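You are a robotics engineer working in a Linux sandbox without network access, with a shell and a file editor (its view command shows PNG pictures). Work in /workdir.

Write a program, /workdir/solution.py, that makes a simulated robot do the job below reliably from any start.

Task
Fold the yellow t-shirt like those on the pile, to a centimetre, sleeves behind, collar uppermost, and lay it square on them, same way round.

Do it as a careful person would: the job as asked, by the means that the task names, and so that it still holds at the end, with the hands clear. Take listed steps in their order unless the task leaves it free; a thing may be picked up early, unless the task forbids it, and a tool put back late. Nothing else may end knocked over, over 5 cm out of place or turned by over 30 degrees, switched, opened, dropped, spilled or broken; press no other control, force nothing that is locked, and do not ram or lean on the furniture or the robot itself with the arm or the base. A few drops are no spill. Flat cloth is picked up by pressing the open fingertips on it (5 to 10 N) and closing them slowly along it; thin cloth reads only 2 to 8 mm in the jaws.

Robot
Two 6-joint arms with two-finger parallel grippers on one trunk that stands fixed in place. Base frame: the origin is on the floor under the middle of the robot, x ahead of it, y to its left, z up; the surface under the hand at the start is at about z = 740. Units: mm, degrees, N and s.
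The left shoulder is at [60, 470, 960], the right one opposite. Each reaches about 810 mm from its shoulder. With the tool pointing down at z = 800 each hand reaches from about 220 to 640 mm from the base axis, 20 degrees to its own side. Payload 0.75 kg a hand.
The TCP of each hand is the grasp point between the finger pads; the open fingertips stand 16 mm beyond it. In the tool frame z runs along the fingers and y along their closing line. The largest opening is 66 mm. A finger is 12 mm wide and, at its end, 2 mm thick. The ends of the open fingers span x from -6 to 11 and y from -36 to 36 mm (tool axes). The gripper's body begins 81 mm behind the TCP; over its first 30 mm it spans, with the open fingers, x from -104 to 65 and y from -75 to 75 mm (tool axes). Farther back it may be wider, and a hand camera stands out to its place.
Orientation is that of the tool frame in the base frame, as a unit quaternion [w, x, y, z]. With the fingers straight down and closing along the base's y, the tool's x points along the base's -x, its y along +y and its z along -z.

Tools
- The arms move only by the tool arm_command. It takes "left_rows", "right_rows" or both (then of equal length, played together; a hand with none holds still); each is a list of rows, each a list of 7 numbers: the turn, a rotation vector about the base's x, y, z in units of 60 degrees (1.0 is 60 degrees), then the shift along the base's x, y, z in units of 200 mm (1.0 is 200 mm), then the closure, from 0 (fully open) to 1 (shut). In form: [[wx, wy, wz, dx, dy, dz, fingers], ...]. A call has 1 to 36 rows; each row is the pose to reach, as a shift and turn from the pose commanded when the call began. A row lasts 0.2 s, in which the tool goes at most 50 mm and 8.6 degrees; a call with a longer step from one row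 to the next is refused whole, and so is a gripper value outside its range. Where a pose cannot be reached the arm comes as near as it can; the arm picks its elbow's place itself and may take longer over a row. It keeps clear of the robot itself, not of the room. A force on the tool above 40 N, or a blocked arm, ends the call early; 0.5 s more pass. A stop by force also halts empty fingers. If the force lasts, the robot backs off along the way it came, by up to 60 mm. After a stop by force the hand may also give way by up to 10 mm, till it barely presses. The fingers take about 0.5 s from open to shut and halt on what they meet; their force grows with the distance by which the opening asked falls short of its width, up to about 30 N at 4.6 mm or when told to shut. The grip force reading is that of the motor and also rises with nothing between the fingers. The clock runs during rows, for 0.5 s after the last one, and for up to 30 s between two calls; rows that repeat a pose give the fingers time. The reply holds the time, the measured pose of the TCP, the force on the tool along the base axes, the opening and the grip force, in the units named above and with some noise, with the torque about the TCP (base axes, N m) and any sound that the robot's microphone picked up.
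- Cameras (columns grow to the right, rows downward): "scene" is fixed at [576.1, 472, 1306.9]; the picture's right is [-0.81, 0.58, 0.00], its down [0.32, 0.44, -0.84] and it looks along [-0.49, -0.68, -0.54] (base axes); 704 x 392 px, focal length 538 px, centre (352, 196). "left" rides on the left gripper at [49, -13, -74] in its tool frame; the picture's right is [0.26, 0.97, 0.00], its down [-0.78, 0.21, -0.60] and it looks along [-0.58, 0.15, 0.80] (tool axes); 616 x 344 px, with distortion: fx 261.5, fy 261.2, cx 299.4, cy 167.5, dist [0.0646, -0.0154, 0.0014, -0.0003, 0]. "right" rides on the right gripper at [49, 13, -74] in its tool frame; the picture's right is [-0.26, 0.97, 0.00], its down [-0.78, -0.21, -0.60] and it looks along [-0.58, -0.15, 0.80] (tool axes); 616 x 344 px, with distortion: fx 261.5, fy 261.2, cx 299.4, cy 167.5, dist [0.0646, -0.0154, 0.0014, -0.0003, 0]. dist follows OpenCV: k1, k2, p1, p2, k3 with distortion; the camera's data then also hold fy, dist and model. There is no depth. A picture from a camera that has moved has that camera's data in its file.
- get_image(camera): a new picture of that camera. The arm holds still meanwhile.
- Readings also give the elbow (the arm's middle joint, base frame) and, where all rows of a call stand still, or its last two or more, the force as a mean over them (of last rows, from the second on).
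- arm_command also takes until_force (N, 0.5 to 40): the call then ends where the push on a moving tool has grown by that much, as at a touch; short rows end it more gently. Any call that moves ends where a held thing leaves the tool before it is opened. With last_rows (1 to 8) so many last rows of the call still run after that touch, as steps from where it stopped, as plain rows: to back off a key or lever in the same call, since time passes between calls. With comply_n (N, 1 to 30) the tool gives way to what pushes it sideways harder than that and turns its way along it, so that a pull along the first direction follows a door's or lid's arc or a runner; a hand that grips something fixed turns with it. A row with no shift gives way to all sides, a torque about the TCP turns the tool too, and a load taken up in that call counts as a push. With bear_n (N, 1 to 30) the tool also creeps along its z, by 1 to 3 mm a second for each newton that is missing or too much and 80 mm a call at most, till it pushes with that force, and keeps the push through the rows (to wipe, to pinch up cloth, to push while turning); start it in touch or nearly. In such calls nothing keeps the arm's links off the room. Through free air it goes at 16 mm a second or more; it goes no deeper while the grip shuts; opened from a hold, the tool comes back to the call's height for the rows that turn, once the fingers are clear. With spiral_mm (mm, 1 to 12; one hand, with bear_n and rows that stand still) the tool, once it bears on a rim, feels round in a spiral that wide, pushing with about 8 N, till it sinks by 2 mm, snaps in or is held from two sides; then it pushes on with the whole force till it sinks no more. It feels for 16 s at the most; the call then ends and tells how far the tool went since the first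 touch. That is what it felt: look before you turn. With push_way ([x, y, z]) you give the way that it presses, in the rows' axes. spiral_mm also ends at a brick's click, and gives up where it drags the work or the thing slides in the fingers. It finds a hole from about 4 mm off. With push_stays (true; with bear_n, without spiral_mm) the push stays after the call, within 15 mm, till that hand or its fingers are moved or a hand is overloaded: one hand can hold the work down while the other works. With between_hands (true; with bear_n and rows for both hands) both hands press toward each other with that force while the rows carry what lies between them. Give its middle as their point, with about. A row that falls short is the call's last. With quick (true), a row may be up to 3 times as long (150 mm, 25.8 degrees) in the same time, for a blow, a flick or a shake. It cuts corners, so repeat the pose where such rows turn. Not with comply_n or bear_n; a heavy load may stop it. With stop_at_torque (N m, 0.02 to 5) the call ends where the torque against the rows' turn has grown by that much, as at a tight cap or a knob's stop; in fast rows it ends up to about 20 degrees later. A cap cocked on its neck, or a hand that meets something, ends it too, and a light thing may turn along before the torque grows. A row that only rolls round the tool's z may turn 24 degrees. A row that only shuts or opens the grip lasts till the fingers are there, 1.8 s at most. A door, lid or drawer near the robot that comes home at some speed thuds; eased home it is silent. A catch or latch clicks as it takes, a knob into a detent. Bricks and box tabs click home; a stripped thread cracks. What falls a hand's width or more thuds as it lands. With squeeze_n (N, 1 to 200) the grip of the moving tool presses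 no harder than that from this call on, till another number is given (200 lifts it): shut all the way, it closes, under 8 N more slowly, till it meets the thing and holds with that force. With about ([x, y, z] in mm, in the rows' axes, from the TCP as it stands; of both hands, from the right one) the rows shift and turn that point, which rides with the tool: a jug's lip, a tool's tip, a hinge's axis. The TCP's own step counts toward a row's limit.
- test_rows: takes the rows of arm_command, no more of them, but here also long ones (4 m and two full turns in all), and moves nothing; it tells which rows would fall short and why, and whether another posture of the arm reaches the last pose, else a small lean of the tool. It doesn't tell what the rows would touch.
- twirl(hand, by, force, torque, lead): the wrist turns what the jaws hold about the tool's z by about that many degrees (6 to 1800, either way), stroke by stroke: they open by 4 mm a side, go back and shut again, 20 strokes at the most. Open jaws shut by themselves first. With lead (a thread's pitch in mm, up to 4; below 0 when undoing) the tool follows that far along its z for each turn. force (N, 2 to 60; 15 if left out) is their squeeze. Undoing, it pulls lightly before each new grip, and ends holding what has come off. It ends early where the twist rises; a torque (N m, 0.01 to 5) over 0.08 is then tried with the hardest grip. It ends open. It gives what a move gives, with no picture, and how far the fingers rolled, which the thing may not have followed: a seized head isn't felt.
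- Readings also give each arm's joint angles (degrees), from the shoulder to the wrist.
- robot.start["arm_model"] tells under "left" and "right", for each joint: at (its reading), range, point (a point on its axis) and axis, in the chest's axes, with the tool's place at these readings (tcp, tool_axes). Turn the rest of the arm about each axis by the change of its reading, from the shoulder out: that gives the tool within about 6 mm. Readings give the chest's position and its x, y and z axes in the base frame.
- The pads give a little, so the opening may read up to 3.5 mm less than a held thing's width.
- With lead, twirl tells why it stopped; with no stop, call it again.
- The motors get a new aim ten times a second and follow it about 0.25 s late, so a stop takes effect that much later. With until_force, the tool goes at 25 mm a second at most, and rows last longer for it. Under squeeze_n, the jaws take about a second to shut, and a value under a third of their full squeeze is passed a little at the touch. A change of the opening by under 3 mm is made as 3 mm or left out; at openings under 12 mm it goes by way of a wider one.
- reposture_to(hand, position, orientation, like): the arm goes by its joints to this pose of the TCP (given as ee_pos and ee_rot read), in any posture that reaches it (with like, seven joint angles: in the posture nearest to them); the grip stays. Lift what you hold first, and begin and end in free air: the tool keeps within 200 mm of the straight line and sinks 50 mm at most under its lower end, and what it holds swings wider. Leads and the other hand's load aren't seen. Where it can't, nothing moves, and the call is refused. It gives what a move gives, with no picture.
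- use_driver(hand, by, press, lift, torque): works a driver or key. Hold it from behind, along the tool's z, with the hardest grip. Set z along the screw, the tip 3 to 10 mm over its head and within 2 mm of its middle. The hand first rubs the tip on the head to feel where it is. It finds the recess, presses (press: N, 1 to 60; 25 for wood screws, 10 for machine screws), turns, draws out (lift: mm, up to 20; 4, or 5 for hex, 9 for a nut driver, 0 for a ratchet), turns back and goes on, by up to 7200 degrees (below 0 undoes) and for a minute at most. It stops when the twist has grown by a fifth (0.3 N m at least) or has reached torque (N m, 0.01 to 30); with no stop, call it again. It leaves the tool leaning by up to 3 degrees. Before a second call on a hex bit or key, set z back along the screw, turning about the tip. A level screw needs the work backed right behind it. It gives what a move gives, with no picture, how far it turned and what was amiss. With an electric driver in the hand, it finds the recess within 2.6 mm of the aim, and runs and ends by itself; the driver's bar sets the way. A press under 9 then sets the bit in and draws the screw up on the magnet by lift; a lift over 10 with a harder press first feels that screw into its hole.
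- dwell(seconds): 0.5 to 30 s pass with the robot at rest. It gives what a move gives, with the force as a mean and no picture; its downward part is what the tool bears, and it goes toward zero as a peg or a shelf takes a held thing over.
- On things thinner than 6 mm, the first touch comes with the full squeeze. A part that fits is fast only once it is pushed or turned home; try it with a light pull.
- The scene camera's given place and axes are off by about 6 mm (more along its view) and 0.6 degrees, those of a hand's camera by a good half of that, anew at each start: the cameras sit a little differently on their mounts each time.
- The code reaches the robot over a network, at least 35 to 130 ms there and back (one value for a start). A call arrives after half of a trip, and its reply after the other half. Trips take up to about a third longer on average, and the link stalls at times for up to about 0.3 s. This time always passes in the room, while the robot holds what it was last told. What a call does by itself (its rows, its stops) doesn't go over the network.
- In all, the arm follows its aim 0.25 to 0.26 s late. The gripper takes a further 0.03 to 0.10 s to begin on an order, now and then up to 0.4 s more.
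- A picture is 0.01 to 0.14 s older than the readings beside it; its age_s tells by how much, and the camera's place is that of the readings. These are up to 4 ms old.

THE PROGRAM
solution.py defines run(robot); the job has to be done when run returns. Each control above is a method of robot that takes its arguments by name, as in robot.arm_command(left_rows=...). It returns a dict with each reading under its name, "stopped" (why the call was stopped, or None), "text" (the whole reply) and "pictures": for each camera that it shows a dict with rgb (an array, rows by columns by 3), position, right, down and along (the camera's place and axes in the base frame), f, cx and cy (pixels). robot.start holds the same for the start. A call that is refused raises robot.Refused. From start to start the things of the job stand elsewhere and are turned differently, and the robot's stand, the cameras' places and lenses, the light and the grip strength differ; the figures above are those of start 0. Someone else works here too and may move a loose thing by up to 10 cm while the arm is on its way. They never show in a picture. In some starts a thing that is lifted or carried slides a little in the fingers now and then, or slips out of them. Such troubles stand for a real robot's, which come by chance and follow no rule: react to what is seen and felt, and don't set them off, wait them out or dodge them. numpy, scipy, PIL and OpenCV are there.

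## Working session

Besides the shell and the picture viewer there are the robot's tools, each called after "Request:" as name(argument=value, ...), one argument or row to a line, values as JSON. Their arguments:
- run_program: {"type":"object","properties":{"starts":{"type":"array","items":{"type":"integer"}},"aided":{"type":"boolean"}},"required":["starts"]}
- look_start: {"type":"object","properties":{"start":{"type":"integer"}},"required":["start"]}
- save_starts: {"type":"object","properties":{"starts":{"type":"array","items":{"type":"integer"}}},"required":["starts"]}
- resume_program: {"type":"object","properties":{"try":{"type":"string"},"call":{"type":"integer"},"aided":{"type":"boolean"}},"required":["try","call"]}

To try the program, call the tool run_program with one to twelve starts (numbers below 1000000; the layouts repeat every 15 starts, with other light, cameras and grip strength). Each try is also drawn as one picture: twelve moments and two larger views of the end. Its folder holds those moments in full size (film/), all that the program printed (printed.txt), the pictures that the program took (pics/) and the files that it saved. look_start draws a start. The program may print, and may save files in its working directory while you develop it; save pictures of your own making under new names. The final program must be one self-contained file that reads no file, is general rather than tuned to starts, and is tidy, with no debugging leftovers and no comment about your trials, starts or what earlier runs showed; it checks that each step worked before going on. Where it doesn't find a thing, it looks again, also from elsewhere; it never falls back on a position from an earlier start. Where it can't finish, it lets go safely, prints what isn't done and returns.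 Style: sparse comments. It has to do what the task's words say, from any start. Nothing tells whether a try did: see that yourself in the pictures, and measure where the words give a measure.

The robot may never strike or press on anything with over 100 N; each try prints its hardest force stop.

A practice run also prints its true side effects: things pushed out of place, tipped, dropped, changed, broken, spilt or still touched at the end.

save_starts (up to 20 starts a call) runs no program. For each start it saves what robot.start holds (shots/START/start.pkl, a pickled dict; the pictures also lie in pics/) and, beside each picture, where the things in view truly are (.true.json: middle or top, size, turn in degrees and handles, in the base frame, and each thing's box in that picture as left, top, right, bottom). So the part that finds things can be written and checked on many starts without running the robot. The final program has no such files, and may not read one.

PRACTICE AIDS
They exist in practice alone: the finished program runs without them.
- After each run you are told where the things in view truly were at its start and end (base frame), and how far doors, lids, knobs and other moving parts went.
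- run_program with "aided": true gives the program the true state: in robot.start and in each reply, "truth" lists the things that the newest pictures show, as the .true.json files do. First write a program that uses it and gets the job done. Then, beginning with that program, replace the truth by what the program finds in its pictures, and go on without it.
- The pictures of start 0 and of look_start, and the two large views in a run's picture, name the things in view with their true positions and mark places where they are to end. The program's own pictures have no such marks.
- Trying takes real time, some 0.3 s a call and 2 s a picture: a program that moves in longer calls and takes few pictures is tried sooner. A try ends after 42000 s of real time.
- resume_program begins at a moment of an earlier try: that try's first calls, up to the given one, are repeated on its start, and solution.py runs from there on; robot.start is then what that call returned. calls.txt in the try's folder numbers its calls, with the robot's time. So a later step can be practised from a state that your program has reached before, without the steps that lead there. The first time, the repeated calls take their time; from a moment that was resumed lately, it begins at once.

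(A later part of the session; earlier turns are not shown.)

```bash
cd /workdir && cat src/see.py src/shape.py src/push.py; cat tmp/show.py tmp/sc.py; cat mk.sh
```

```text
class Grid:
    """A map of a level plane, seen from above: rows run along x, columns along y."""

    def __init__(self, low, high, step):
        self.low, self.step = np.array(low, float), step
        self.xy = np.stack(np.meshgrid(*(np.arange(a, b, step) for a, b in zip(low, high)), indexing="ij"), -1)
        self.shape = self.xy.shape[:2]

    def points(self, height):
        return np.dstack([self.xy, np.full(self.shape, TABLE + height)])

    def place(self, cells):
        return self.low + self.step * np.asarray(cells, float)

    def cells(self, xy):
        return (np.asarray(xy, float) - self.low) / self.step

    def sample(self, image, xy, outside=0.0):
        cells = np.moveaxis(self.cells(xy), -1, 0)
        values = ndimage.map_coordinates(image, cells.reshape(2, -1), output=float, order=1, cval=outside)
        return values.reshape(cells.shape[1:])

    def draw(self, polygon):
        image = np.zeros(self.shape, np.uint8)
        cv2.fillPoly(image, [np.round(16 * self.cells(polygon)[:, ::-1]).astype(np.int32)], 1, shift=4)
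        return image > 0


class View:
    """One picture. Its camera's pose is the given one, corrected by basis @ errors."""

    ERRORS = {"left": slice(0, 12), "right": slice(12, 24), "scene": slice(24, 30)}
    SPREAD = np.array(([2.5] * 6 + [0.3] * 3 + [2.0] * 3) * 2 + [0.5] * 3 + [5.0] * 3)

    def __init__(self, camera, picture, arm=None, hand_pose=None):
        self.camera, self.rgb = camera, picture["rgb"]
        self.focal = np.array([picture["f"], picture.get("fy", picture["f"])])
        self.centre = np.array([picture["cx"], picture["cy"]])
        self.dist = np.array(picture.get("dist", np.zeros(5)), float)
        self.given = np.stack([picture[k] for k in ("right", "down", "along")], 1), np.array(picture["position"])
        block = np.eye(6)
        if arm:
            axes, points, _ = arm.chain(*hand_pose)
            joints = np.vstack([axes.T, np.radians(np.cross(axes, self.given[1] - points)).T])
            block = np.hstack([joints, np.kron(np.eye(2), hand_pose[1])])
        self.basis = np.zeros((6, len(self.SPREAD)))
        self.basis[:, self.ERRORS[camera]] = block
        self.R, self.eye = self.given

    def colours(self):
        return Colours(self)

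    def correct(self, errors):
        change = self.basis @ errors
        self.R, self.eye = turn(change[:3]) @ self.given[0], self.given[1] + change[3:]
        return self

    def project(self, points):
        local = ((points - self.eye) @ self.R).astype(np.float32)
        x, y = np.moveaxis(local[..., :2] / np.maximum(local[..., 2:], 1e-3), -1, 0)
        r2 = np.minimum(x * x + y * y, 3)
        k1, k2, p1, p2, k3 = self.dist
        scale = 1 + r2 * (k1 + r2 * (k2 + r2 * k3))
        u = x * scale + 2 * p1 * x * y + p2 * (r2 + 2 * x * x)
        v = y * scale + 2 * p2 * x * y + p1 * (r2 + 2 * y * y)
        return np.where(r2[..., None] < 3, np.stack([u, v], -1) * self.focal + self.centre, -99).astype(np.float32)

    def warp(self, image, points):
        return cv2.remap(image, self.project(points), None, cv2.INTER_LINEAR)

    def steepness(self, points):
        return unit(self.eye - points)[..., 2]

    def grain(self, grid):
        """The bare table's grain laid out on grid, and where it is seen."""
        rgb = cv2.GaussianBlur(self.rgb.astype(np.float32), (0, 0), 0.7) + 3
        warmth, light = np.log(rgb[..., 0] / rgb[..., 2]), rgb.mean(-1)
        bright = light > 0.55 * np.percentile(light, 85)
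        usual = np.median(warmth[bright & (np.abs(warmth) < 0.5)])
        bare = cv2.erode(np.float32(bright & (warmth > usual - 0.15) & (warmth < usual + 0.45)), np.ones((7, 7)))
        points = grid.points(0)
        signal, bare = np.moveaxis(self.warp(np.dstack([warmth - 0.5 * np.log(light), bare]), points), -1, 0)
        seen = np.float32((bare > 0.99) & (self.steepness(points) > 0.43))
        fine, coarse = (blur(signal * seen, s) / (blur(seen, s) + 1e-6) for s in (0.8, 4))
        return np.clip(fine - coarse, -0.08, 0.08) * seen, seen


def blur(image, sigma):
    return cv2.GaussianBlur(np.asarray(image, np.float32), (0, 0), sigma)


def match_grain(first, second, reach, least, half=20):
    """Cells of the first map and the cells of the second that show the same patch of table."""
    (a, seen_a), (b, seen_b) = first, second
    cover = np.minimum(*(cv2.blur(seen, (2 * half, 2 * half)) for seen in (seen_a, seen_b)))
    b = np.pad(b, reach)
    found = []
    for i, j in half * (1 + np.argwhere(cover[half:-half:half, half:-half:half] > 0.75)):
        score = cv2.matchTemplate(b[i - half:i + half + 2 * reach, j - half:j + half + 2 * reach],
                                  a[i - half:i + half, j - half:j + half], cv2.TM_CCORR_NORMED)
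        p, q = np.unravel_index(score.argmax(), score.shape)
        if score[p, q] > least and 0 < min(p, q) and max(p, q) < 2 * reach:
            nudge = [(s[0] - s[2]) / (2 * (s[0] + s[2]) - 4 * s[1] - 1e-9)
                     for s in (score[p - 1:p + 2, q], score[p, q - 1:q + 2])]
            found.append([[i, j], [i + p - reach + nudge[0], j + q - reach + nudge[1]]])
    return np.reshape(found, (-1, 2, 2)) - 0.5


def calibrate(views, errors):
    """Joint and camera errors that make all views agree on the table's grain, and how many patches agree."""
    grid = Grid((180, -640), (820, 640), 2.0)
    basis = np.array([v.basis for v in views])
    for reach, least in ((24, 0.5), (14, 0.55), (6, 0.6), (3, 0.65)):
        maps = [v.correct(errors).grain(grid) for v in views]
        index, rays = [], []
        for pair in itertools.combinations(range(len(views)), 2):
            for cells in match_grain(maps[pair[0]], maps[pair[1]], reach, least):
                index.append(pair)
                rays.append([(at(grid.place(c), 0) - views[k].eye) @ views[k].R for k, c in zip(pair, cells)])
        if len(index) < 20:
            return errors, 0
        index, rays = np.array(index), np.array(rays)
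        for step in range(20):
            for v in views:
                v.correct(errors)
            eyes = np.array([v.eye for v in views])[index]
            sight = np.einsum("nkij,nkj->nki", np.array([v.R for v in views])[index], rays)
            sight *= (TABLE - eyes[..., 2:]) / sight[..., 2:]
            # The grain runs along y, so a match tells less in that direction.
            weights = np.array([1.0, 0.5])
            gap = np.diff((eyes + sight)[..., :2], axis=1)[:, 0] * weights
            moves = np.concatenate([np.radians(np.cross(np.eye(3), sight[:, :, None])),
                                    np.broadcast_to(np.eye(3), (*index.shape, 3, 3))], 2)
            moves = (moves - moves[..., 2:] * (sight / sight[..., 2:])[:, :, None])[..., :2] * weights
            slope = np.diff(np.einsum("nkmi,nkmp->nkip", moves, basis[index]), axis=1)[:, 0]
            trust = 0.3 / (1 + (gap ** 2).sum(1) / max(1.0, reach * 0.8 ** step) ** 2)
            normal = np.einsum("n,nip,niq->pq", trust, slope, slope, optimize=True) + np.diag(View.SPREAD ** -2)
            pull = np.einsum("n,nip,ni->p", trust, slope, gap) + errors / View.SPREAD ** 2
            errors = errors - np.linalg.solve(normal, pull)
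    for v in views:
        v.correct(errors)
    agreed = index[np.linalg.norm(gap, axis=1) < 2]
    return errors, min(sum(views[k].camera == hand for k in agreed.ravel()) for hand in HANDS)


class Colours:
    """What the pixels of a view show, judged against the bare table's colour."""

    def __init__(self, view):
        rgb = blur(view.rgb, 0.6) + 4
        light = rgb.mean(-1)
        bare = (light > 0.7 * np.percentile(light, 90)) & (np.ptp(np.log(rgb), axis=-1) < 0.45)
        rgb /= np.percentile(rgb[bare] if bare.any() else rgb.reshape(-1, 3), 60, axis=0)
        r, g, b = np.moveaxis(np.log(rgb), -1, 0)
        self.yellow, self.red, self.blue = np.maximum(r, g) - b, r - g, b - np.maximum(r, g)
        self.tinted = np.maximum(abs(r - b), abs(2 * g - r - b))
        soft = blur(rgb, 1.0)
        robot = (soft.max(-1) < 0.45) & (np.ptp(soft, axis=-1) < 0.09)
        robot = cv2.morphologyEx(np.uint8(robot), cv2.MORPH_OPEN, np.ones((5, 5)))
        self.clear = cv2.erode(np.float32(1 - robot), np.ones((9, 9)), borderValue=0)


MAP = Grid((130, -640), (830, 640), 2.0)


def carve(views, height, colour):
    """The least that any view shows of a colour at that height over each cell; nan where none sees the cell."""
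    points = MAP.points(height)
    least = np.full(MAP.shape, np.nan, np.float32)
    for view in views:
        layers = np.dstack([getattr(view.colours, colour), view.colours.clear])
        value, clear = np.moveaxis(view.warp(layers, points), -1, 0)
        least = np.fmin(least, np.where((clear > 0.99) & (view.steepness(points) > 0.5), value, np.nan))
    return least


def depth_map(mask):
    """How far each cell lies inside the mask; below zero outside."""
    inner, outer = (ndimage.distance_transform_edt(m) - 0.5 for m in (mask, ~mask))
    return np.float32(MAP.step * np.where(mask, inner, -outer))


class Frame:
    """Axes on the table: the first along angle, the second to its left."""

    def __init__(self, origin, angle):
        self.origin, self.angle = np.array(origin, float), angle
        self.axes = np.array([heading(angle), heading(angle + 90)])

    def __call__(self, local):
        return self.origin + np.asarray(local, float) @ self.axes

    def local(self, xy):
        return (np.asarray(xy, float) - self.origin) @ self.axes.T


class Shape:
    """The largest patch of a colour."""

    def __init__(self, views, height, colour, level):
        signal = carve(views, height, colour)
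        self.views, self.seen = views, ~np.isnan(signal)
        nearest = ndimage.distance_transform_edt(~self.seen, return_distances=False, return_indices=True)
        labels, count = ndimage.label(ndimage.binary_opening(signal[tuple(nearest)] > level, iterations=2))
        sizes = np.bincount(labels[self.seen], minlength=count + 1)[1:]
        if not count or sizes.max() * MAP.step ** 2 < 3000:
            raise Trouble(f"no {colour} shirt is in sight")
        self.mask = ndimage.binary_fill_holes(labels == 1 + sizes.argmax())
        self.middle, self.field = MAP.xy[self.mask & self.seen].mean(0), depth_map(self.mask)
        rim = max(cv2.findContours(np.uint8(self.mask), cv2.RETR_EXTERNAL, cv2.CHAIN_APPROX_NONE)[0], key=len)
        self.rim = MAP.place(rim[:, 0, ::-1])
        self.in_view = np.mean(self.seen[rim[:, 0, 1], rim[:, 0, 0]])

    def depth(self, xy):
        """How far inside the outline the points lie."""
        return MAP.sample(self.field, xy, -99)

    def edge(self, frame, across, way):
        """How far the outline reaches along a direction of the frame, on lines at the given offsets across it."""
        steps, way = np.arange(-450, 450, 0.5), np.array(way, float)
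        lines = np.multiply.outer(across, np.abs(way[::-1]))[..., None, :] + steps[:, None] * way
        inside = self.depth(frame(lines)) > 0
        if not inside.any(-1).all():
            raise Trouble("the shirt doesn't lie where it should")
        return steps[-1 - np.argmax(inside[..., ::-1], -1)]

    def fit(self, points, frame):
        """The frame near the given one that puts points on the outline, and their mean distance from it."""
        points = points[MAP.sample(np.float32(self.seen), frame(points)) > 0.5]
        if len(points) < 12:
            return frame, np.inf

        def gaps(p):
            return self.depth(Frame(p[:2], p[2])(points))
        best = optimize.least_squares(gaps, [*frame.origin, frame.angle], loss="soft_l1", f_scale=3,
                                      x_scale=[1, 1, 0.3])
        return Frame(best.x[:2], wrap(best.x[2])), np.abs(best.fun).mean()

    def print_area(self):
        """How much of the red print on the chest shows."""
        return np.sum((carve(self.views, 10, "red") > 0.75) & self.mask) * MAP.step ** 2


def trace(corners, step=8.0):
    """Points along a polyline and along its mirror image."""
    corners = np.array(corners, float)
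    half = np.vstack([np.linspace(a, b, max(2, int(np.linalg.norm(b - a) / step)))
                      for a, b in zip(corners, corners[1:])])
    return np.vstack([half, half * [1, -1]])


# Outlines of this kind of shirt: flat from the collar on, its body from the hem, and folded about its middle.
LENGTH = 385.0
COLLAR = trace([(12, 0), (10, 25), (0, 47), (13, 69)], 4)
FLAT = np.vstack([trace([(12, 0), (10, 25), (0, 47), (40, 115)]), trace([(190, 143), (370, 144)]),
                  trace([(384, 120), (384, 0)])])
BODY = np.vstack([trace([(-130, 144), (-15, 144)]), trace([(0, 130), (0, 0)])])
FOLDED = trace([(90, 0), (92, 30), (94, 47), (79, 73), (62, 86), (10, 85), (-70, 80), (-89, 69), (-95, 0)])


def find_shirt(views, height=4.0):
    return Shape(views, height, "yellow", 0.6)


def find_pile(views):
    return Shape(views, 45, "blue", 0.15)


def cuffs(shirt):
    """For each hand a pinch (spot, heading, gap) on the end of cloth that sticks out on its side."""
    rim = shirt.rim
    spans = np.abs(rim[:, None, 1] - rim[:, 1])
    if spans.max() < 300:
        spans = np.linalg.norm(rim[:, None] - rim, axis=-1)
    ends = sorted(rim[list(np.unravel_index(spans.argmax(), spans.shape))], key=lambda end: -end[1])
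    found = {}
    for hand, end in zip(HANDS, ends):
        out = SIDE[hand] * unit(ends[0] - ends[1])
        near = rim[np.linalg.norm(rim - end, axis=1) < 50] - end
        ring = near[np.linalg.norm(near, axis=1) > 46]
        along = unit(ring[np.argmax(ring @ out)])
        # A blunt end is gathered along its edge, a narrow one is straddled.
        if along @ out > -0.46:
            found[hand] = end + 25 * along - 12 * unit(out - (out @ along) * along), bearing(along), 42
        else:
            across = heading(bearing(out) + 90)
            chord = near[near @ out > -16] @ across
            found[hand] = end - 17 * out + across * (chord.min() + chord.max()) / 2, bearing(across), 62
    return found


HALF = np.array([99.5, 90.0])
GYRATION = 63.0
PUSH_LEAN = 21.0
STAND_OFF = 28.0


def spin(deg):
    return np.exp(1j * np.radians(deg))


def pairs(z):
    return np.stack([np.real(z), np.imag(z)], -1)


@functools.cache
def strokes():
    """Straight strokes of a fingertip against the pile, in the pile's axes, with the shift and turn they give."""
    side, offset, slant, length = np.array(list(itertools.product(
        range(0, 360, 90), range(-60, 61, 15), range(-30, 31, 10), (15, 25, 38, 55, 75, 100, 125))), float).T
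    half = np.where(side % 180, HALF[1], HALF[0])
    touch, stroke = spin(side) * (1j * offset - half), spin(side + slant) * length
    shift, angle, stays = 0j, 0.0, True
    for _ in range(10):
        step = stroke / 10 / spin(side + angle)
        ahead = step.real / (1 + (offset / GYRATION) ** 2)
        twist = -offset * ahead / GYRATION ** 2
        offset = offset + step.imag + twist * half
        shift, angle = shift + ahead * spin(side + angle), angle + np.degrees(twist)
        stays &= (abs(offset) < 62) & (abs(angle) < 35)
    return [a[stays] for a in (touch, stroke, side + angle / 2, shift, angle)]


def push_tilt(arm, tip, facing):
    """The tilt along the pushed side that brings tip into reach; nan where none will do."""
    wrist = (tip - complex(*arm.shoulder[:2])) / spin(facing) - arm.length * np.sin(np.radians(PUSH_LEAN))
    lack = np.maximum(abs(wrist.imag) - np.sqrt(np.maximum(575 ** 2 - wrist.real ** 2, 0)), 0) / arm.length
    possible = (lack < 0.5) & (abs(wrist.real) < 575) & (abs(wrist) > 200) & (abs(np.angle(wrist, deg=True)) < 150)
    return np.where(possible, np.degrees(np.arcsin(np.minimum(lack, 1))) * np.sign(wrist.imag), np.nan)


def plan_push(arms, pile, miss, clearance):
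    """The first of a few strokes that bring miss(place, angle) down: hand, start, end, facing,
    and the pile's place and angle after it."""
    touch, stroke, facing, shift, angle = strokes()
    rim = np.array([a * HALF[0] + 1j * b * HALF[1] for a in (-1, -0.5, 0, 0.5, 1) for b in (-1, -0.5, 0, 0.5, 1)
                    if 1 in (abs(a), abs(b))])
    place, turned, cost, first = np.array([complex(*pile.origin)]), np.array([pile.angle]), np.zeros(1), None
    least, nearest = min(8, clearance(pairs(place + rim * spin(turned))).min() - 2), min(318, pile.origin[0] - 4)
    best = (miss(place, turned)[0] * 12, None)
    for _ in range(4):
        place, turned, cost = place[:, None], turned[:, None], cost[:, None]
        start, way, face = place + touch * spin(turned), stroke * spin(turned), turned + facing
        back = start - STAND_OFF * spin(face)
        tilts = np.array([np.maximum(*(abs(push_tilt(arms[h], p, face)) for p in (back, start + way))) for h in HANDS])
        tilts = np.where(np.isnan(tilts), 1e4, tilts)
        cost = cost + 60 + 0.2 * abs(stroke) + 0.6 * abs(angle) + tilts.min(0)
        cost[(clearance(pairs(back)) < 20) | (clearance(pairs(start + way)) < 20) | (back.real < 275)] = 1e4
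        before = place, turned
        place, turned = place + shift * spin(turned), turned + angle
        cost[place.real < nearest] = 1e4
        score = cost + 1.5 * miss(place, turned)
        i, j = np.unravel_index(np.argsort(score, None)[:6000], score.shape)
        free = cost[i, j] < 1e4
        for u in (0.5, 1):
            middle = (before[0][i, 0] + u * shift[j] * spin(before[1][i, 0]))[:, None]
            free &= clearance(pairs(middle + rim * spin(before[1][i, 0] + u * angle[j])[:, None])).min(1) > least
        i, j = i[free], j[free]
        if not len(i):
            break
        if first is None:
            first = np.array([(HANDS[tilts[:, 0, k].argmin()], start[0, k], start[0, k] + way[0, k], face[0, k],
                               place[0, k], turned[0, k]) for k in j], object)
        else:
            first = first[i]
        place, turned, cost = place[i, j], turned[i, j], cost[i, j]
        total = cost + 12 * miss(place, turned)
        if total.min() < best[0]:
            best = total.min(), first[total.argmin()]
        cells = np.round([place.real / 16, place.imag / 16, turned / 6])
        keep = np.sort(np.unique(cells, axis=1, return_index=True)[1])[:120]
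        place, turned, cost, first = place[keep], turned[keep], cost[keep], first[keep]
    return best[1]


def push(rig, hand, start, end, facing):
    """Strokes the lowest shirt of the pile with the shut fingers."""
    arm, normal = rig.arms[hand], heading(facing)
    tilt = max((float(push_tilt(arm, p, facing)) for p in (start - STAND_OFF * spin(facing), end)), key=abs)
    R = turn(np.append(normal, 0) * tilt) @ tool(facing, PUSH_LEAN)
    start, end, height = pairs(start), pairs(end) + 2 * normal, V["pz"] + 0.1 * abs(tilt)
    back = start - STAND_OFF * normal
    travel(rig, {hand: (at(back - 12 * normal, 140), R, 1)})
    rig.take_up_error([hand])
    rig.follow({hand: [(at(back, 26),)]})
    rig.take_up_error([hand])
    rig.trim[hand][2] = np.clip(26 + TABLE - rig.tip(hand)[2], -30, 30)
    rig.follow({hand: [(at(xy, height),) for xy in (back, back, start - 4 * normal, end, end)]}, 16)
    rig.follow({hand: [(at(end - 24 * normal, 16),), (at(end - 36 * normal, 140),)]})
    rig.forget_error()
import sys,re;sys.path.insert(0,'/workdir/dev')
from off import *
S=module(('core','see','shape'))
def load(run):
    L,V,arms=views_of(S,run);e=pickle.load(open(f'/workdir/runs/{run}/cal.pkl','rb'))
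    for v in V:v.correct(e)
    return L,V
def marks(run):
    """(tag, last call number, line) for the notes that follow a survey"""
    out=[];n=0
    for l in open(f'/workdir/runs/{run}/notes.txt'):
        m=re.match(r'\[(\d+)\] t=',l)
        if m:n=int(m.group(1))
        elif re.match(r'hem |widths|packet|STACK|flat|cuffs',l):
            t=l.split()[0]
            if out and out[-1][1]==n:
                if t in('STACK','flat'):out[-1]=(t,n,l)
            else:out.append((t,n,l))
    return out
if __name__=='__main__':
    # show.py cols res tags run...   tags: comma list, with [i] selection e.g. hem,flat,widths-1,packet0,STACK
    ims=[];cols=int(sys.argv[1]);res=float(sys.argv[2])
    for run in sys.argv[4:]:
        L,V=load(run);M=marks(run)
        for spec in sys.argv[3].split(','):
            tag,i=re.match(r'([A-Za-z]+)(-?\d*)',spec).groups();sel=[m for m in M if m[0]==tag]
            if i:sel=sel[int(i):][:1] or [None]
            for m in sel:
                if m is None:ims.append(np.zeros((9,9,3),np.uint8));continue
                t,n,l=m;W=[v for v in V if n-3<=v.n<=n+2 and v.camera!='scene'];h=8
                g={'widths':((230,-135),(670,165)),'packet':((220,-140),(500,160))}.get(t,((220,-250),(700,250)));g=g2=S.Grid(*g,res);tr=W[-1].truth
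                if t=='packet':h=22
                if t=='STACK':
                    v=[float(x) for x in re.findall(r'-?\d+\.?\d*',l)];F=S.Frame(v[4:6],v[6]);h=80
                    g=S.Grid((-140,-150),(140,150),res);g2=S.Grid((-140,-150),(140,150),res);g2.xy=F(g.xy);tr=None
                im,px=annotate(mosaic(S,W,g2,h),g,tr,f'{run[9:]} {n}')
                if t=='STACK':cv2.rectangle(im,px([99.5,90]),px([-99.5,-90]),(255,0,0))
                ims.append(im)
    sheet(ims,cols,'/workdir/tmp/a.png')
import sys,pickle,cv2,numpy as np;sys.path.insert(0,'/workdir/dev')
from off import sheet
L=pickle.load(open(f'/workdir/runs/{sys.argv[1]}/log.pkl','rb'))
ims=[cv2.imdecode(d['pictures']['scene']['rgb'],1)[90:,60:430] for d in L[1:] if 'scene' in d['pictures']]
sheet(ims[-9:],5,'/workdir/tmp/b.png')
cd /workdir/src
if [ "$1" = final ]; then cat core.py see.py shape.py prim.py push.py job.py | grep -v '#D$' > ../solution.py
else cat core.py see.py shape.py prim.py push.py job.py dbg.py var.py > ../solution.py; fi
```

```bash
cd /workdir && python tmp/sc.py 023_start88 && python tmp/show.py 2 0.6 packet0,STACK 023_start88; grep -v '^\[' runs/023_start88/notes.txt | cut -c1-250 | tail -12
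```

```text
{'resume': ('019_start88', 'look stack check_stack'), 'film': 1, 'frame': ((271, -28), 5.6), 'pile': ((381, -241), 27), 'open': 1, 'bias': 0, 'tbrush': 0.8, 'tz': 18, 'twide': 2}
pile seen [ 381. -241.] 26 1.4 1.0
packet [383. -27.] L 197 W 185 [100.5  92.  101.5] [93.5 96.5 93. ] [93.5 93.  92.  91.  90.5] [101.   99.5  88.5  87.   87.5]
grips [array([-43.,  54.]), array([-43., -54.])]
packet [ 380. -232.] L 158 W 198 [75.5 81.  82.5] [74.  76.5 76.5] [ 91.   93.5 101.   97.5 101. ] [ 94.   91.5  99.  113.  108.5]
STACK [1. 6.] 158 198 [ 381. -241.] 25.8
```

View /workdir/tmp/b.png

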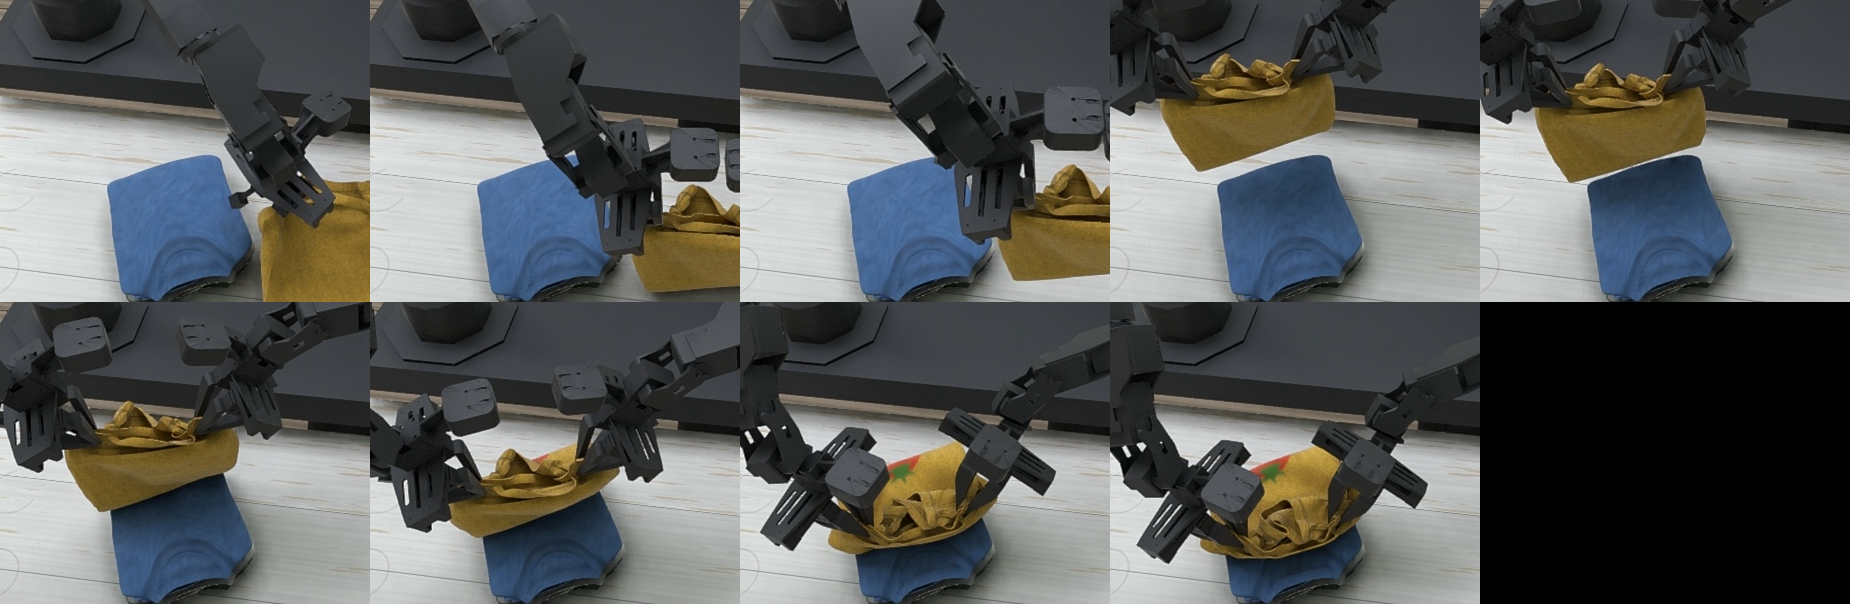

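View /workdir/tmp/a.png

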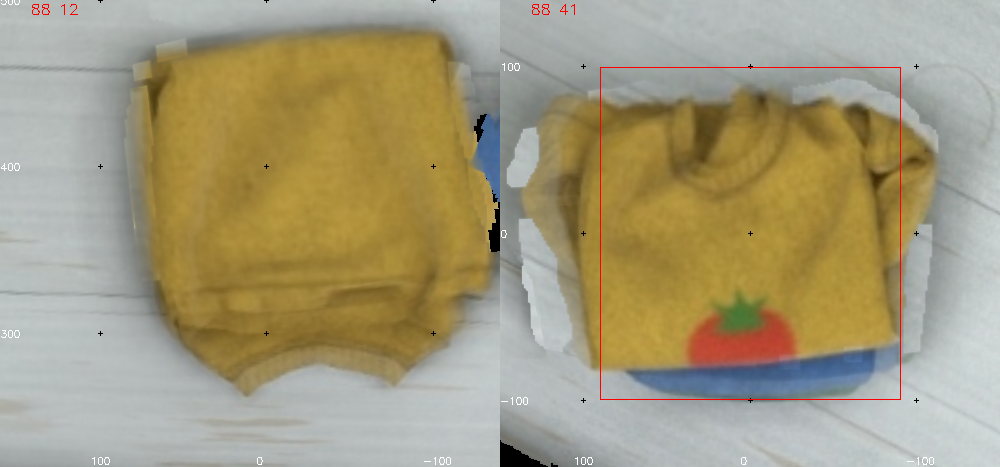

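```bash
cd /workdir && ls runs | tail -6 && python tmp/sc.py 020_start88 && python tmp/show.py 3 0.7 widths-1,packet0,STACK 020_start88 022_start88; grep -v '^\[' runs/020_start88/notes.txt | cut -c1-250 | tail -32
```

```text
019_start88
019_start99
020_start88
021_start88
022_start88
023_start88
{'resume': ('019_start88', 'fold_sleeves fold_hem fold_half fetch_pile look stack check_stack'), 'film': 1, 'frame': ((257, -28), 2.6), 'pile': ((414, -397), -23)}
pile seen [ 414. -396.] -23 1.0 1.0
   pile [(422, -387, -22), (421, -383, -20), (415, -383, -24)]
   truth {'corners': [[640, -137, 746], [619, 146, 742], [332, 199, 745], [367, -228, 749]], 'top_z': 760, 'own_corners': [[619, 146, 742], [640, -137, 746], [367, -228, 749], [336, 196, 751]], 'lies_open': 0.95, 'neck': [268, -20, 747]}
   truth {'corners': [[639, -136, 746], [585, 145, 742], [249, 29, 742], [377, -234, 747]], 'top_z': 785, 'own_corners': [[585, 145, 742], [639, -136, 746], [367, -228, 749], [322, -32, 747]], 'lies_open': 0.77, 'neck': [271, -15, 747]}
widths [ 79.   86.5  77.5  77.  111.5 135. ] [129.  210.  139.  133.  134.  136.5]
   truth {'corners': [[639, -93, 750], [586, 145, 742], [263, 45, 744], [285, -107, 747]], 'top_z': 784, 'own_corners': [[586, 145, 742], [639, -58, 752], [334, 12, 772], [324, -22, 745]], 'lies_open': 0.58, 'neck': [272, -17, 747]}
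widths [ 81.   88.5  79.5  77.  111.5 135. ] [87.  85.5 78.  83.  88.  92.5]
centre [6. 0.]
   truth {'corners': [[639, -93, 750], [608, 106, 742], [263, 45, 744], [285, -107, 747]], 'top_z': 784, 'own_corners': [[607, 73, 748], [639, -58, 752], [335, 12, 772], [324, -22, 745]], 'lies_open': 0.55, 'neck': [272, -17, 747]}
widths [86.  87.5 85.  82.5 79.  97.5] [86.  86.  78.5 85.5 90.5 93. ]
half 335.5 75.5
half 355.0 71.5
   truth {'corners': [[463, -96, 751], [459, 78, 759], [301, 85, 748], [290, -114, 755]], 'top_z': 782, 'own_corners': [[301, 68, 756], [284, -93, 750], [340, 8, 763], [335, -25, 745]], 'lies_open': 0.3, 'neck': [281, -17, 747]}
packet [373. -21.] L 188 W 190 [96.5 86.  94. ] [87.5 91.5 96. ] [100.5 103.5 102.   93.5  83.5] [95.  96.5 93.5 91.  90. ]
packet [373. -21.] L 188 W 190 [96.5 86.  94. ] [87.5 91.5 96. ] [100.5 103.5 102.   93.5  83.5] [95.  96.5 93.5 91.  90. ]
pile seen [ 414. -396.] -23 1.0 1.0
   pile [(422, -387, -22), (421, -383, -20), (415, -383, -24)]
push right (433.5-502.5j) (455.2-451.9j) 78.2 (421-361.9j) -0.3
pile seen [ 417. -359.] -2 1.2 1.0
   pile [(425, -348, 0), (427, -346, 0), (422, -348, -3)]
push right (458.7-450.7j) (420.8-331.6j) 97.5 (393.4-247.7j) 17.3
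pile seen [ 398. -245.] 18 1.2 1.0
   pile [(401, -234, 19), (402, -230, 21), (399, -233, 18)]
SHIFTED 0
   truth {'corners': [[463, -96, 751], [459, 78, 759], [301, 85, 748], [290, -114, 755]], 'top_z': 782, 'own_corners': [[301, 68, 756], [284, -93, 750], [340, 8, 763], [335, -25, 745]], 'lies_open': 0.3, 'neck': [281, -17, 747]}
packet [373. -21.] L 186 W 190 [96.  85.5 93. ] [86.  92.5 95.5] [100.  103.5 102.   93.   83.5] [93.  96.  93.5 93.  90. ]
packet [ 395. -248.] L 190 W 186 [91.5 92.5 91.5] [97.5 94.  99.5] [84.  95.5 96.5 95.5 89.5] [ 95. 101.  98.  91.  83.]
STACK [ 0. -3.] 190 186 [ 398. -245.] 18.1
   truth {'corners': [[519, -326, 775], [458, -127, 802], [288, -182, 815], [347, -351, 817]], 'top_z': 833, 'own_corners': [[421, -138, 803], [474, -311, 763], [494, -248, 802], [463, -242, 814]], 'lies_open': 0.36, 'neck': [502, -208, 790]}
   pile [(401, -234, 19), (402, -230, 21), (399, -233, 18)]
```

View /workdir/tmp/b.png

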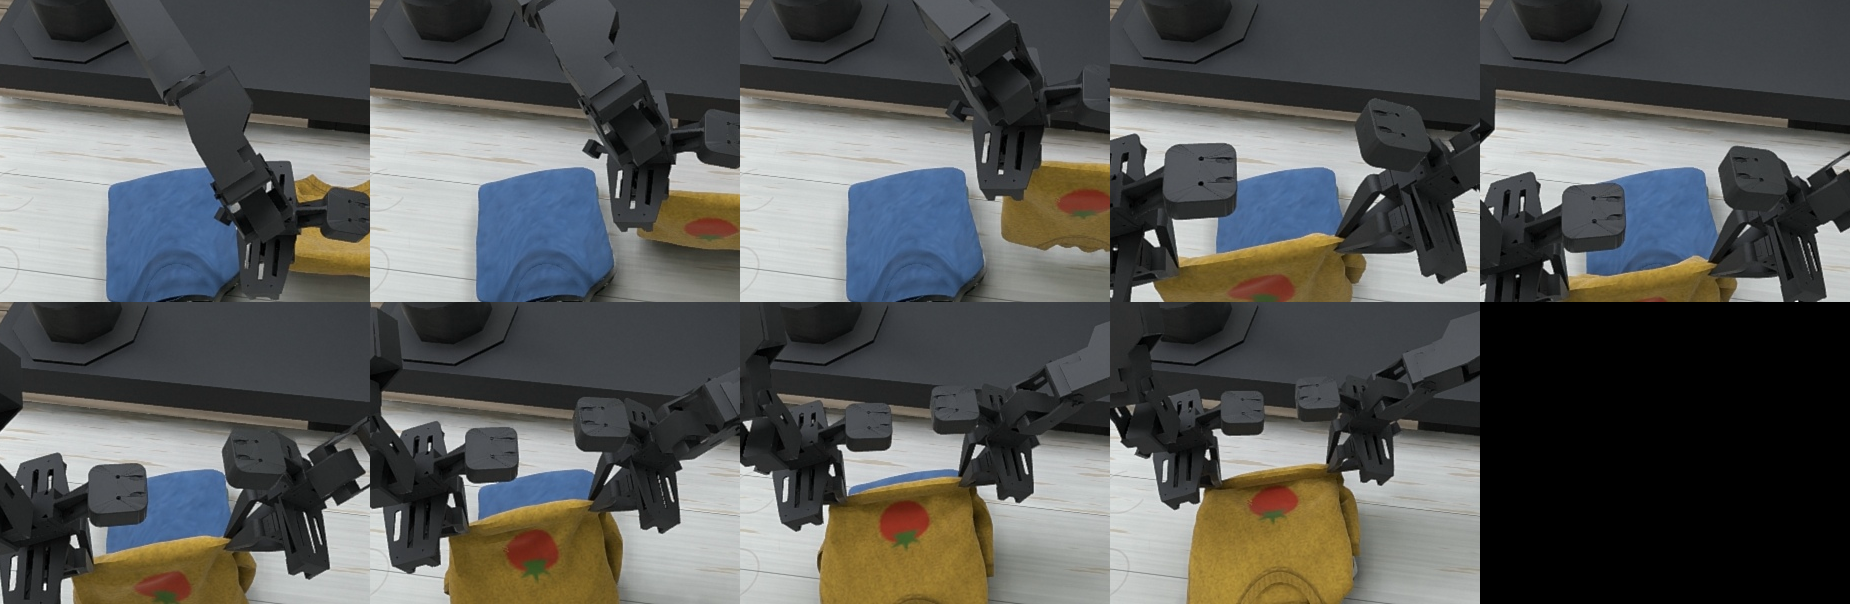

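View /workdir/tmp/a.png

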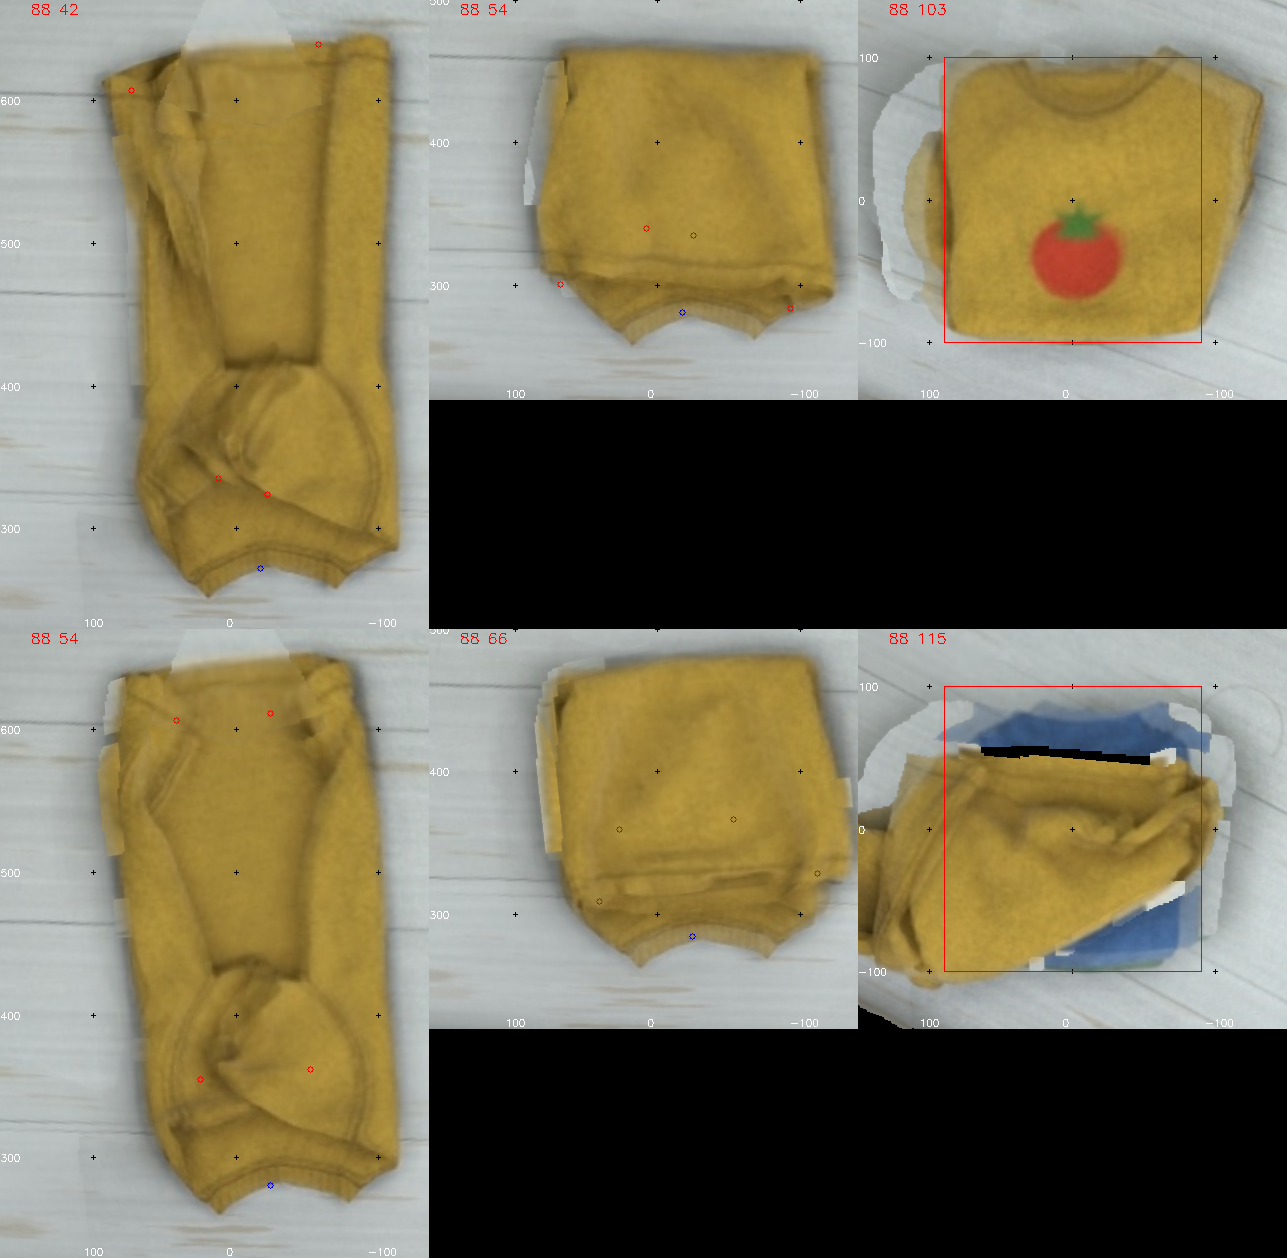

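```bash
cd /workdir && grep -H -E '^(STACK|packet)' runs/01[6-9]*/notes.txt | cut -c1-170; sed -n '/def fold_half/,/def check_stack/p' old/src019/job.py
```

```text
runs/018_start60/notes.txt:packet [472.   8.] [132.  185.5 131. ] [157.5 155.5 154.5] [ 81.5  91.5 101.5] [91.  97.  99.5]
runs/018_start64/notes.txt:packet [536. -11.] [81.5 89.  90. ] [96.5 89.5 94. ] [85. 94. 89.] [95.5 88.5 85.5]
runs/018_start65/notes.txt:packet [547.   1.] [79. 80. 74.] [76.  78.5 79.5] [ 74.5 104.   91. ] [97.  98.5 95.5]
runs/018_start67/notes.txt:packet [534.  -2.] [77.5 79.5 75.5] [73.  84.5 81. ] [89.5 93.5 95.5] [85. 93. 99.]
runs/018_start68/notes.txt:packet [535.  12.] [84.5 88.5 86. ] [91.5 92.  96. ] [101.  91.  87.] [91.  91.  89.5]
runs/018_start70/notes.txt:packet [556. -22.] [78.  75.  68.5] [79.5 69.5 86. ] [21.5 99.5 92. ] [96.  97.5 97. ]
runs/018_start71/notes.txt:packet [563.  12.] [86.  90.  85.5] [96.5 84.5 90.5] [84.5 93.5 89. ] [94.  91.5 81.5]
runs/018_start72/notes.txt:packet [530.   2.] [83.5 87.5 85.5] [101.  99.  95.] [101.5 103.5  91. ] [115.5  97.   91.5]
runs/018_start73/notes.txt:packet [553.   1.] [76.5 84.5 84. ] [84.  74.  76.5] [ 92.5  99.5 107. ] [ 93.  100.  107.5]
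runs/018_start74/notes.txt:packet [545.   2.] [72.5 81.  72. ] [83.5 78.  70. ] [ 58. 100.  81.] [64.  97.  87.5]
runs/019_start75/notes.txt:packet [569. -10.] L 186 W 204 [88.  91.5 93. ] [95.5 84.  88.5] [ 91.5  96.  102.5 107.  112. ] [101.5  99.5 103.5 100.5 106. ]
runs/019_start75/notes.txt:packet [569. -10.] L 186 W 204 [88.  91.5 93. ] [95.5 84.  88.5] [ 91.5  96.  102.5 107.  112. ] [101.5  99.5 103.5 100.5 106. ]
runs/019_start75/notes.txt:packet [569. -10.] L 186 W 205 [88. 91. 93.] [95.  84.  88.5] [ 92.   96.5 104.  107.5 112. ] [101.5  99.5 103.5 102.5 106. ]
runs/019_start75/notes.txt:packet [ 356. -206.] L 157 W 177 [79.5 71.5 82.5] [79.5 73.  79.5] [83.  89.5 94.  92.  85.5] [76.5 82.  87.5 95.  98.5]
runs/019_start75/notes.txt:STACK [7. 2.] 157 177 [ 352. -211.] 27.8
runs/019_start76/notes.txt:packet [569.   9.] L 170 W 180 [86. 86. 84.] [84.5 74.  82.5] [87.  86.5 90.5 95.5 97. ] [87.5 88.  88.5 88.5 89. ]
runs/019_start76/notes.txt:packet [569.   9.] L 170 W 180 [86. 86. 84.] [84.5 74.  82.5] [87.  86.5 90.5 95.5 97. ] [87.5 88.  88.5 88.5 89. ]
runs/019_start76/notes.txt:packet [568.   9.] L 168 W 179 [85.5 85.5 83.5] [83.  74.5 83. ] [87.  86.5 90.  95.5 95.5] [87.  88.  88.5 88.5 89. ]
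runs/019_start76/notes.txt:packet [574.   7.] L 170 W 179 [85. 87. 87.] [83.5 73.  80. ] [83.5 84.5 87.5 92.  97.5] [83.5 88.  90.5 92.5 97. ]
runs/019_start76/notes.txt:packet [ 368. -169.] L 166 W 168 [83. 81. 85.] [80.  80.5 82.5] [77.  79.  84.  88.5 90. ] [79.  85.5 86.5 83.5 85. ]
runs/019_start76/notes.txt:STACK [ 7. -3.] 166 168 [ 361. -172.] 38.4
runs/019_start77/notes.txt:packet [566.  -4.] L 182 W 205 [87.5 88.5 85.5] [94.5 81.5 89.5] [ 94.5  99.  103.  107.5 107. ] [101.  101.  105.  104.5 102. ]
runs/019_start77/notes.txt:packet [566.  -4.] L 182 W 205 [87.5 88.5 85.5] [94.5 81.5 89.5] [ 94.5  99.  103.  107.5 107. ] [101.  101.  105.  104.5 102. ]
runs/019_start77/notes.txt:packet [566.  -4.] L 182 W 206 [87.5 89.  86. ] [94.  80.5 88. ] [ 95.   99.  103.5 107.5 107. ] [101.  102.5 106.5 106.  102. ]
runs/019_start77/notes.txt:packet [ 375. -193.] L 161 W 180 [87. 75. 77.] [81.5 76.5 80.5] [81.5 85.5 90.5 95.  98. ] [80.  88.  92.5 94.  92.5]
runs/019_start77/notes.txt:STACK [6. 1.] 161 180 [ 371. -197.] 35.2
runs/019_start78/notes.txt:packet [569.   2.] L 178 W 185 [83.5 88.  90.5] [90.5 80.  79. ] [ 82.   87.5  91.5 101.5  97.5] [94.  92.5 92.5 90.5 94.5]
runs/019_start78/notes.txt:packet [569.   2.] L 178 W 185 [83.5 88.  90.5] [90.5 80.  79. ] [ 82.   87.5  91.5 101.5  97.5] [94.  92.5 92.5 90.5 94.5]
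runs/019_start78/notes.txt:packet [570.   2.] L 178 W 185 [84.  88.5 91. ] [90.5 79.5 79. ] [ 82.   88.   91.5 101.5  97.5] [94.  92.5 92.5 92.  94.5]
runs/019_start78/notes.txt:packet [570.   6.] L 180 W 177 [80.5 90.  96. ] [91.5 82.5 77.5] [ 78.   81.5  89.   93.5 101.5] [90.5 88.5 88.5 86.5 88.5]
runs/019_start78/notes.txt:packet [580.   6.] L 178 W 180 [77.5 90.  99.5] [89.5 81.5 74. ] [ 77.5  82.5  89.   96.  103. ] [93.5 91.5 89.  87.  89. ]
runs/019_start78/notes.txt:packet [ 373. -183.] L 158 W 184 [72.  77.5 82.5] [80.5 75.  77.5] [ 77.   87.   95.5 102.   94.5] [ 94.   98.5 100.   92.   80. ]
runs/019_start78/notes.txt:STACK [ 15. -12.] 158 184 [ 355. -181.] 34.0
runs/019_start79/notes.txt:packet [570.  -9.] L 182 W 195 [86.5 85.5 90. ] [94.5 78.5 91.5] [ 89.5  91.5  95.5 102.  104. ] [ 92.5  94.5  98.5 100.  108. ]
runs/019_start79/notes.txt:packet [570.  -9.] L 182 W 195 [86.5 85.5 90. ] [94.5 78.5 91.5] [ 89.5  91.5  95.5 102.  104. ] [ 92.5  94.5  98.5 100.  108. ]
runs/019_start79/notes.txt:packet [571.  -8.] L 180 W 196 [85. 84. 89.] [93.5 76.5 90. ] [ 89.   92.   96.  102.5 104. ] [ 92.5  96.5  99.  102.5 106. ]
runs/019_start79/notes.txt:packet [ 339. -147.] L 171 W 158 [83.  88.  86.5] [85.  80.  85.5] [78. 74. 76. 80. 84.] [74.  76.  80.  82.  85.5]
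runs/019_start79/notes.txt:STACK [5. 1.] 171 158 [ 334. -149.] 4.1
runs/019_start81/notes.txt:packet [552. -15.] L 188 W 218 [89.5 91.  89. ] [98.  86.5 93. ] [104.  106.  106.  110.  115.5] [ 95.  105.5 115.5 120.  114. ]
runs/019_start81/notes.txt:packet [552. -15.] L 188 W 218 [89.5 91.  89. ] [98.  86.5 93. ] [104.  106.  106.  110.  115.5] [ 95.  105.5 115.5 120.  114. ]
runs/019_start81/notes.txt:packet [552. -15.] L 188 W 219 [89.  91.  88.5] [98.5 85.  95. ] [102.5 106.  108.  112.  115.5] [ 95.  106.  115.5 119.5 116. ]
runs/019_start81/notes.txt:packet [ 364. -204.] L 170 W 192 [82.5 79.  79. ] [89.5 78.5 86. ] [98.5 97.  98.  95.5 94.5] [90.5 98.5 98.5 98.  93.5]
runs/019_start81/notes.txt:STACK [ 9. -1.] 170 192 [ 359. -206.] 34.5
runs/019_start84/notes.txt:packet [568. -13.] L 177 W 211 [87.5 89.  88. ] [88.5 82.5 87.5] [101.  104.5 104.  107.5 113. ] [102.5 103.  105.5 106.  106.5]
runs/019_start84/notes.txt:packet [568. -13.] L 177 W 211 [87.5 89.  88. ] [88.5 82.5 87.5] [101.  104.5 104.  107.5 113. ] [102.5 103.  105.5 106.  106.5]
runs/019_start84/notes.txt:packet [575. -22.] L 165 W 194 [81. 82. 81.] [84.  77.5 80.5] [ 88.   95.   98.5 102.  103.5] [93.5 96.5 97.  97.5 99. ]
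runs/019_start84/notes.txt:packet [368.  86.] L 168 W 179 [72.5 76.5 66. ] [54.5 70.5 96. ] [74.  91.5 93.  90.5 88. ] [ 82.5 103.5 106.5 102.5  61. ]
runs/019_start84/notes.txt:packet [366.  87.] L 178 W 190 [72.5 80.5 70. ] [ 56.   71.5 103.5] [83.  94.  97.5 97.  92.5] [ 93.  103.5 120.  105.5  66. ]
runs/019_start85/notes.txt:packet [582.  -9.] L 179 W 199 [85.5 89.5 90.5] [90.  79.  90.5] [ 91.5  95.5 100.5 104.  105. ] [104.   99.  100.   99.   97.5]
runs/019_start85/notes.txt:packet [582.  -9.] L 179 W 199 [85.5 89.5 90.5] [90.  79.  90.5] [ 91.5  95.5 100.5 104.  105. ] [104.   99.  100.   99.   97.5]
runs/019_start85/notes.txt:packet [582.  -9.] L 179 W 199 [84.5 89.5 90.5] [90.5 79.  90.5] [ 91.5  96.  100.5 104.  104. ] [103.5  99.  100.   99.   99.5]
runs/019_start85/notes.txt:packet [ 372. -169.] L 170 W 185 [83.5 82.5 82.5] [81.5 75.  87.5] [86.  90.  92.  94.5 94.5] [91.  95.  95.5 92.  94.5]
runs/019_start85/notes.txt:STACK [ 11. -10.] 170 185 [ 361. -163.] 20.2
runs/019_start88/notes.txt:packet [555. -15.] L 181 W 201 [86.5 88.5 86. ] [89.5 81.5 94. ] [ 94.5  98.  101.5 100.5 103.5] [ 97.5  98.5 100.  103.  106.5]
runs/019_start88/notes.txt:packet [555. -15.] L 181 W 201 [86.5 88.5 86. ] [89.5 81.5 94. ] [ 94.5  98.  101.5 100.5 103.5] [ 97.5  98.5 100.  103.  106.5]
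runs/019_start88/notes.txt:packet [556. -14.] L 184 W 201 [87.5 89.  87. ] [89.5 80.5 96. ] [ 95.5  98.5 101.  100.  102.5] [ 98.   99.5 101.  104.  107. ]
runs/019_start88/notes.txt:packet [ 358. -183.] L 176 W 184 [92.5 90.  89. ] [85.5 82.5 85.5] [81.5 86.5 94.  96.5 97.5] [ 80.   87.   96.   99.  102.5]
runs/019_start88/notes.txt:STACK [4. 0.] 176 184 [ 353. -188.] 35.9
    def fold_half(self):
        """Lays the shoulders over onto the hem."""
        F, shirt, grips, ends = self.frame, self.shirt, {}, {}
        for h, s in SIDE.items():
            deep = 22 + self.deeper
            u = 24 - shirt.edge(F, s * (shirt.edge(F, 60, (0, s)) - deep), (-1, 0))
            w = shirt.edge(F, u, (0, s)) - deep
            grips[h] = Grip(self.arms[h], F((u, s * w)), F.angle - 45 * s, deep + 22, 10, 3)
            end = F((V["T"] - u, s * (w + V["hwide"])))
            ends[h] = end, F.angle + 45 * s, upright(self.arms[h], at(end, 25), F.angle + 45 * s)
            note("half", u, w)  #D
        pinch(self.rig, grips)
        self.rig.follow({h: arc(g, ends[h][0], V["hrise"], 32, ends[h][2]) for h, g in grips.items()}, 35)
        let_go(self.rig, ends, 22, V["hbrush"])
        self.look_at_shirt(300, 270, 14)
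        _, length, width = self.packet()
        if abs(length - 2 * HALF[0]) > 40 or abs(width - 2 * HALF[1]) > 40:
            raise Trouble(f"the folded shirt measures {length:.0f} by {width:.0f} mm")

    def packet(self, angle=None):
        """The folded shirt's middle and heading, its length and its width."""
        shirt = self.shirt
        G = Frame(shirt.middle, self.frame.angle if angle is None else angle)
        left, right = (shirt.edge(G, [-60, -30, 0, 25, 50], (0, s)) for s in (1, -1))
        near, far = shirt.edge(G, [-45, 0, 45], (-1, 0)), shirt.edge(G, [-45, 0, 45], (1, 0))
        length, width = near.mean() + far.max(), left.mean() + right.mean()
        note("packet", G.origin.round(), "L %.0f W %.0f" % (length, width), near, far, left, right)  #D
        return Frame(G(((far.max() - near.mean()) / 2, (left.mean() - right.mean()) / 2)), G.angle), length, width

    def stack(self):
        """Draws the folded shirt by the corners of its fold onto the pile."""
        rig, (G, length, _) = self.rig, self.packet()
        pile, deep, grips, ends, paths = self.pile, V["deep"] + self.deeper, {}, {}, {}
        for h, s in SIDE.items():
            u, w = deep - self.shirt.edge(G, s * V["w"], (-1, 0)), s * V["w"]
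            grips[h] = Grip(self.arms[h], G((u, w)), G.angle, deep + 18, 12, 3)
            u, R = u + V["bias"], tool(pile.angle - 90 * s, 14)
            ends[h] = pile((u, w)), pile.angle + 180, R
            paths[h] = [(at(grips[h].spot, 60),), (at(grips[h].spot - 10 * G.axes[0], V["high"]),),
                        (at(pile((85, w)), V["high"]), R), (at(pile((u + 45, w)), PILE_TOP + 47),),
                        (at(pile((u + 6, w)), PILE_TOP + 24),)]
        pinch(rig, grips)
        rig.follow(paths, 28)
        let_go(rig, ends, PILE_TOP + 16, V["tbrush"])
        self.stacked = True
        self.check_stack()

    def check_stack(self):
```

```bash
cd /workdir && python tmp/show.py 4 0.7 STACK 019_start75 019_start76 019_start77 019_start78 019_start79 019_start81 019_start85 019_start88
```

```text
(no output)
```

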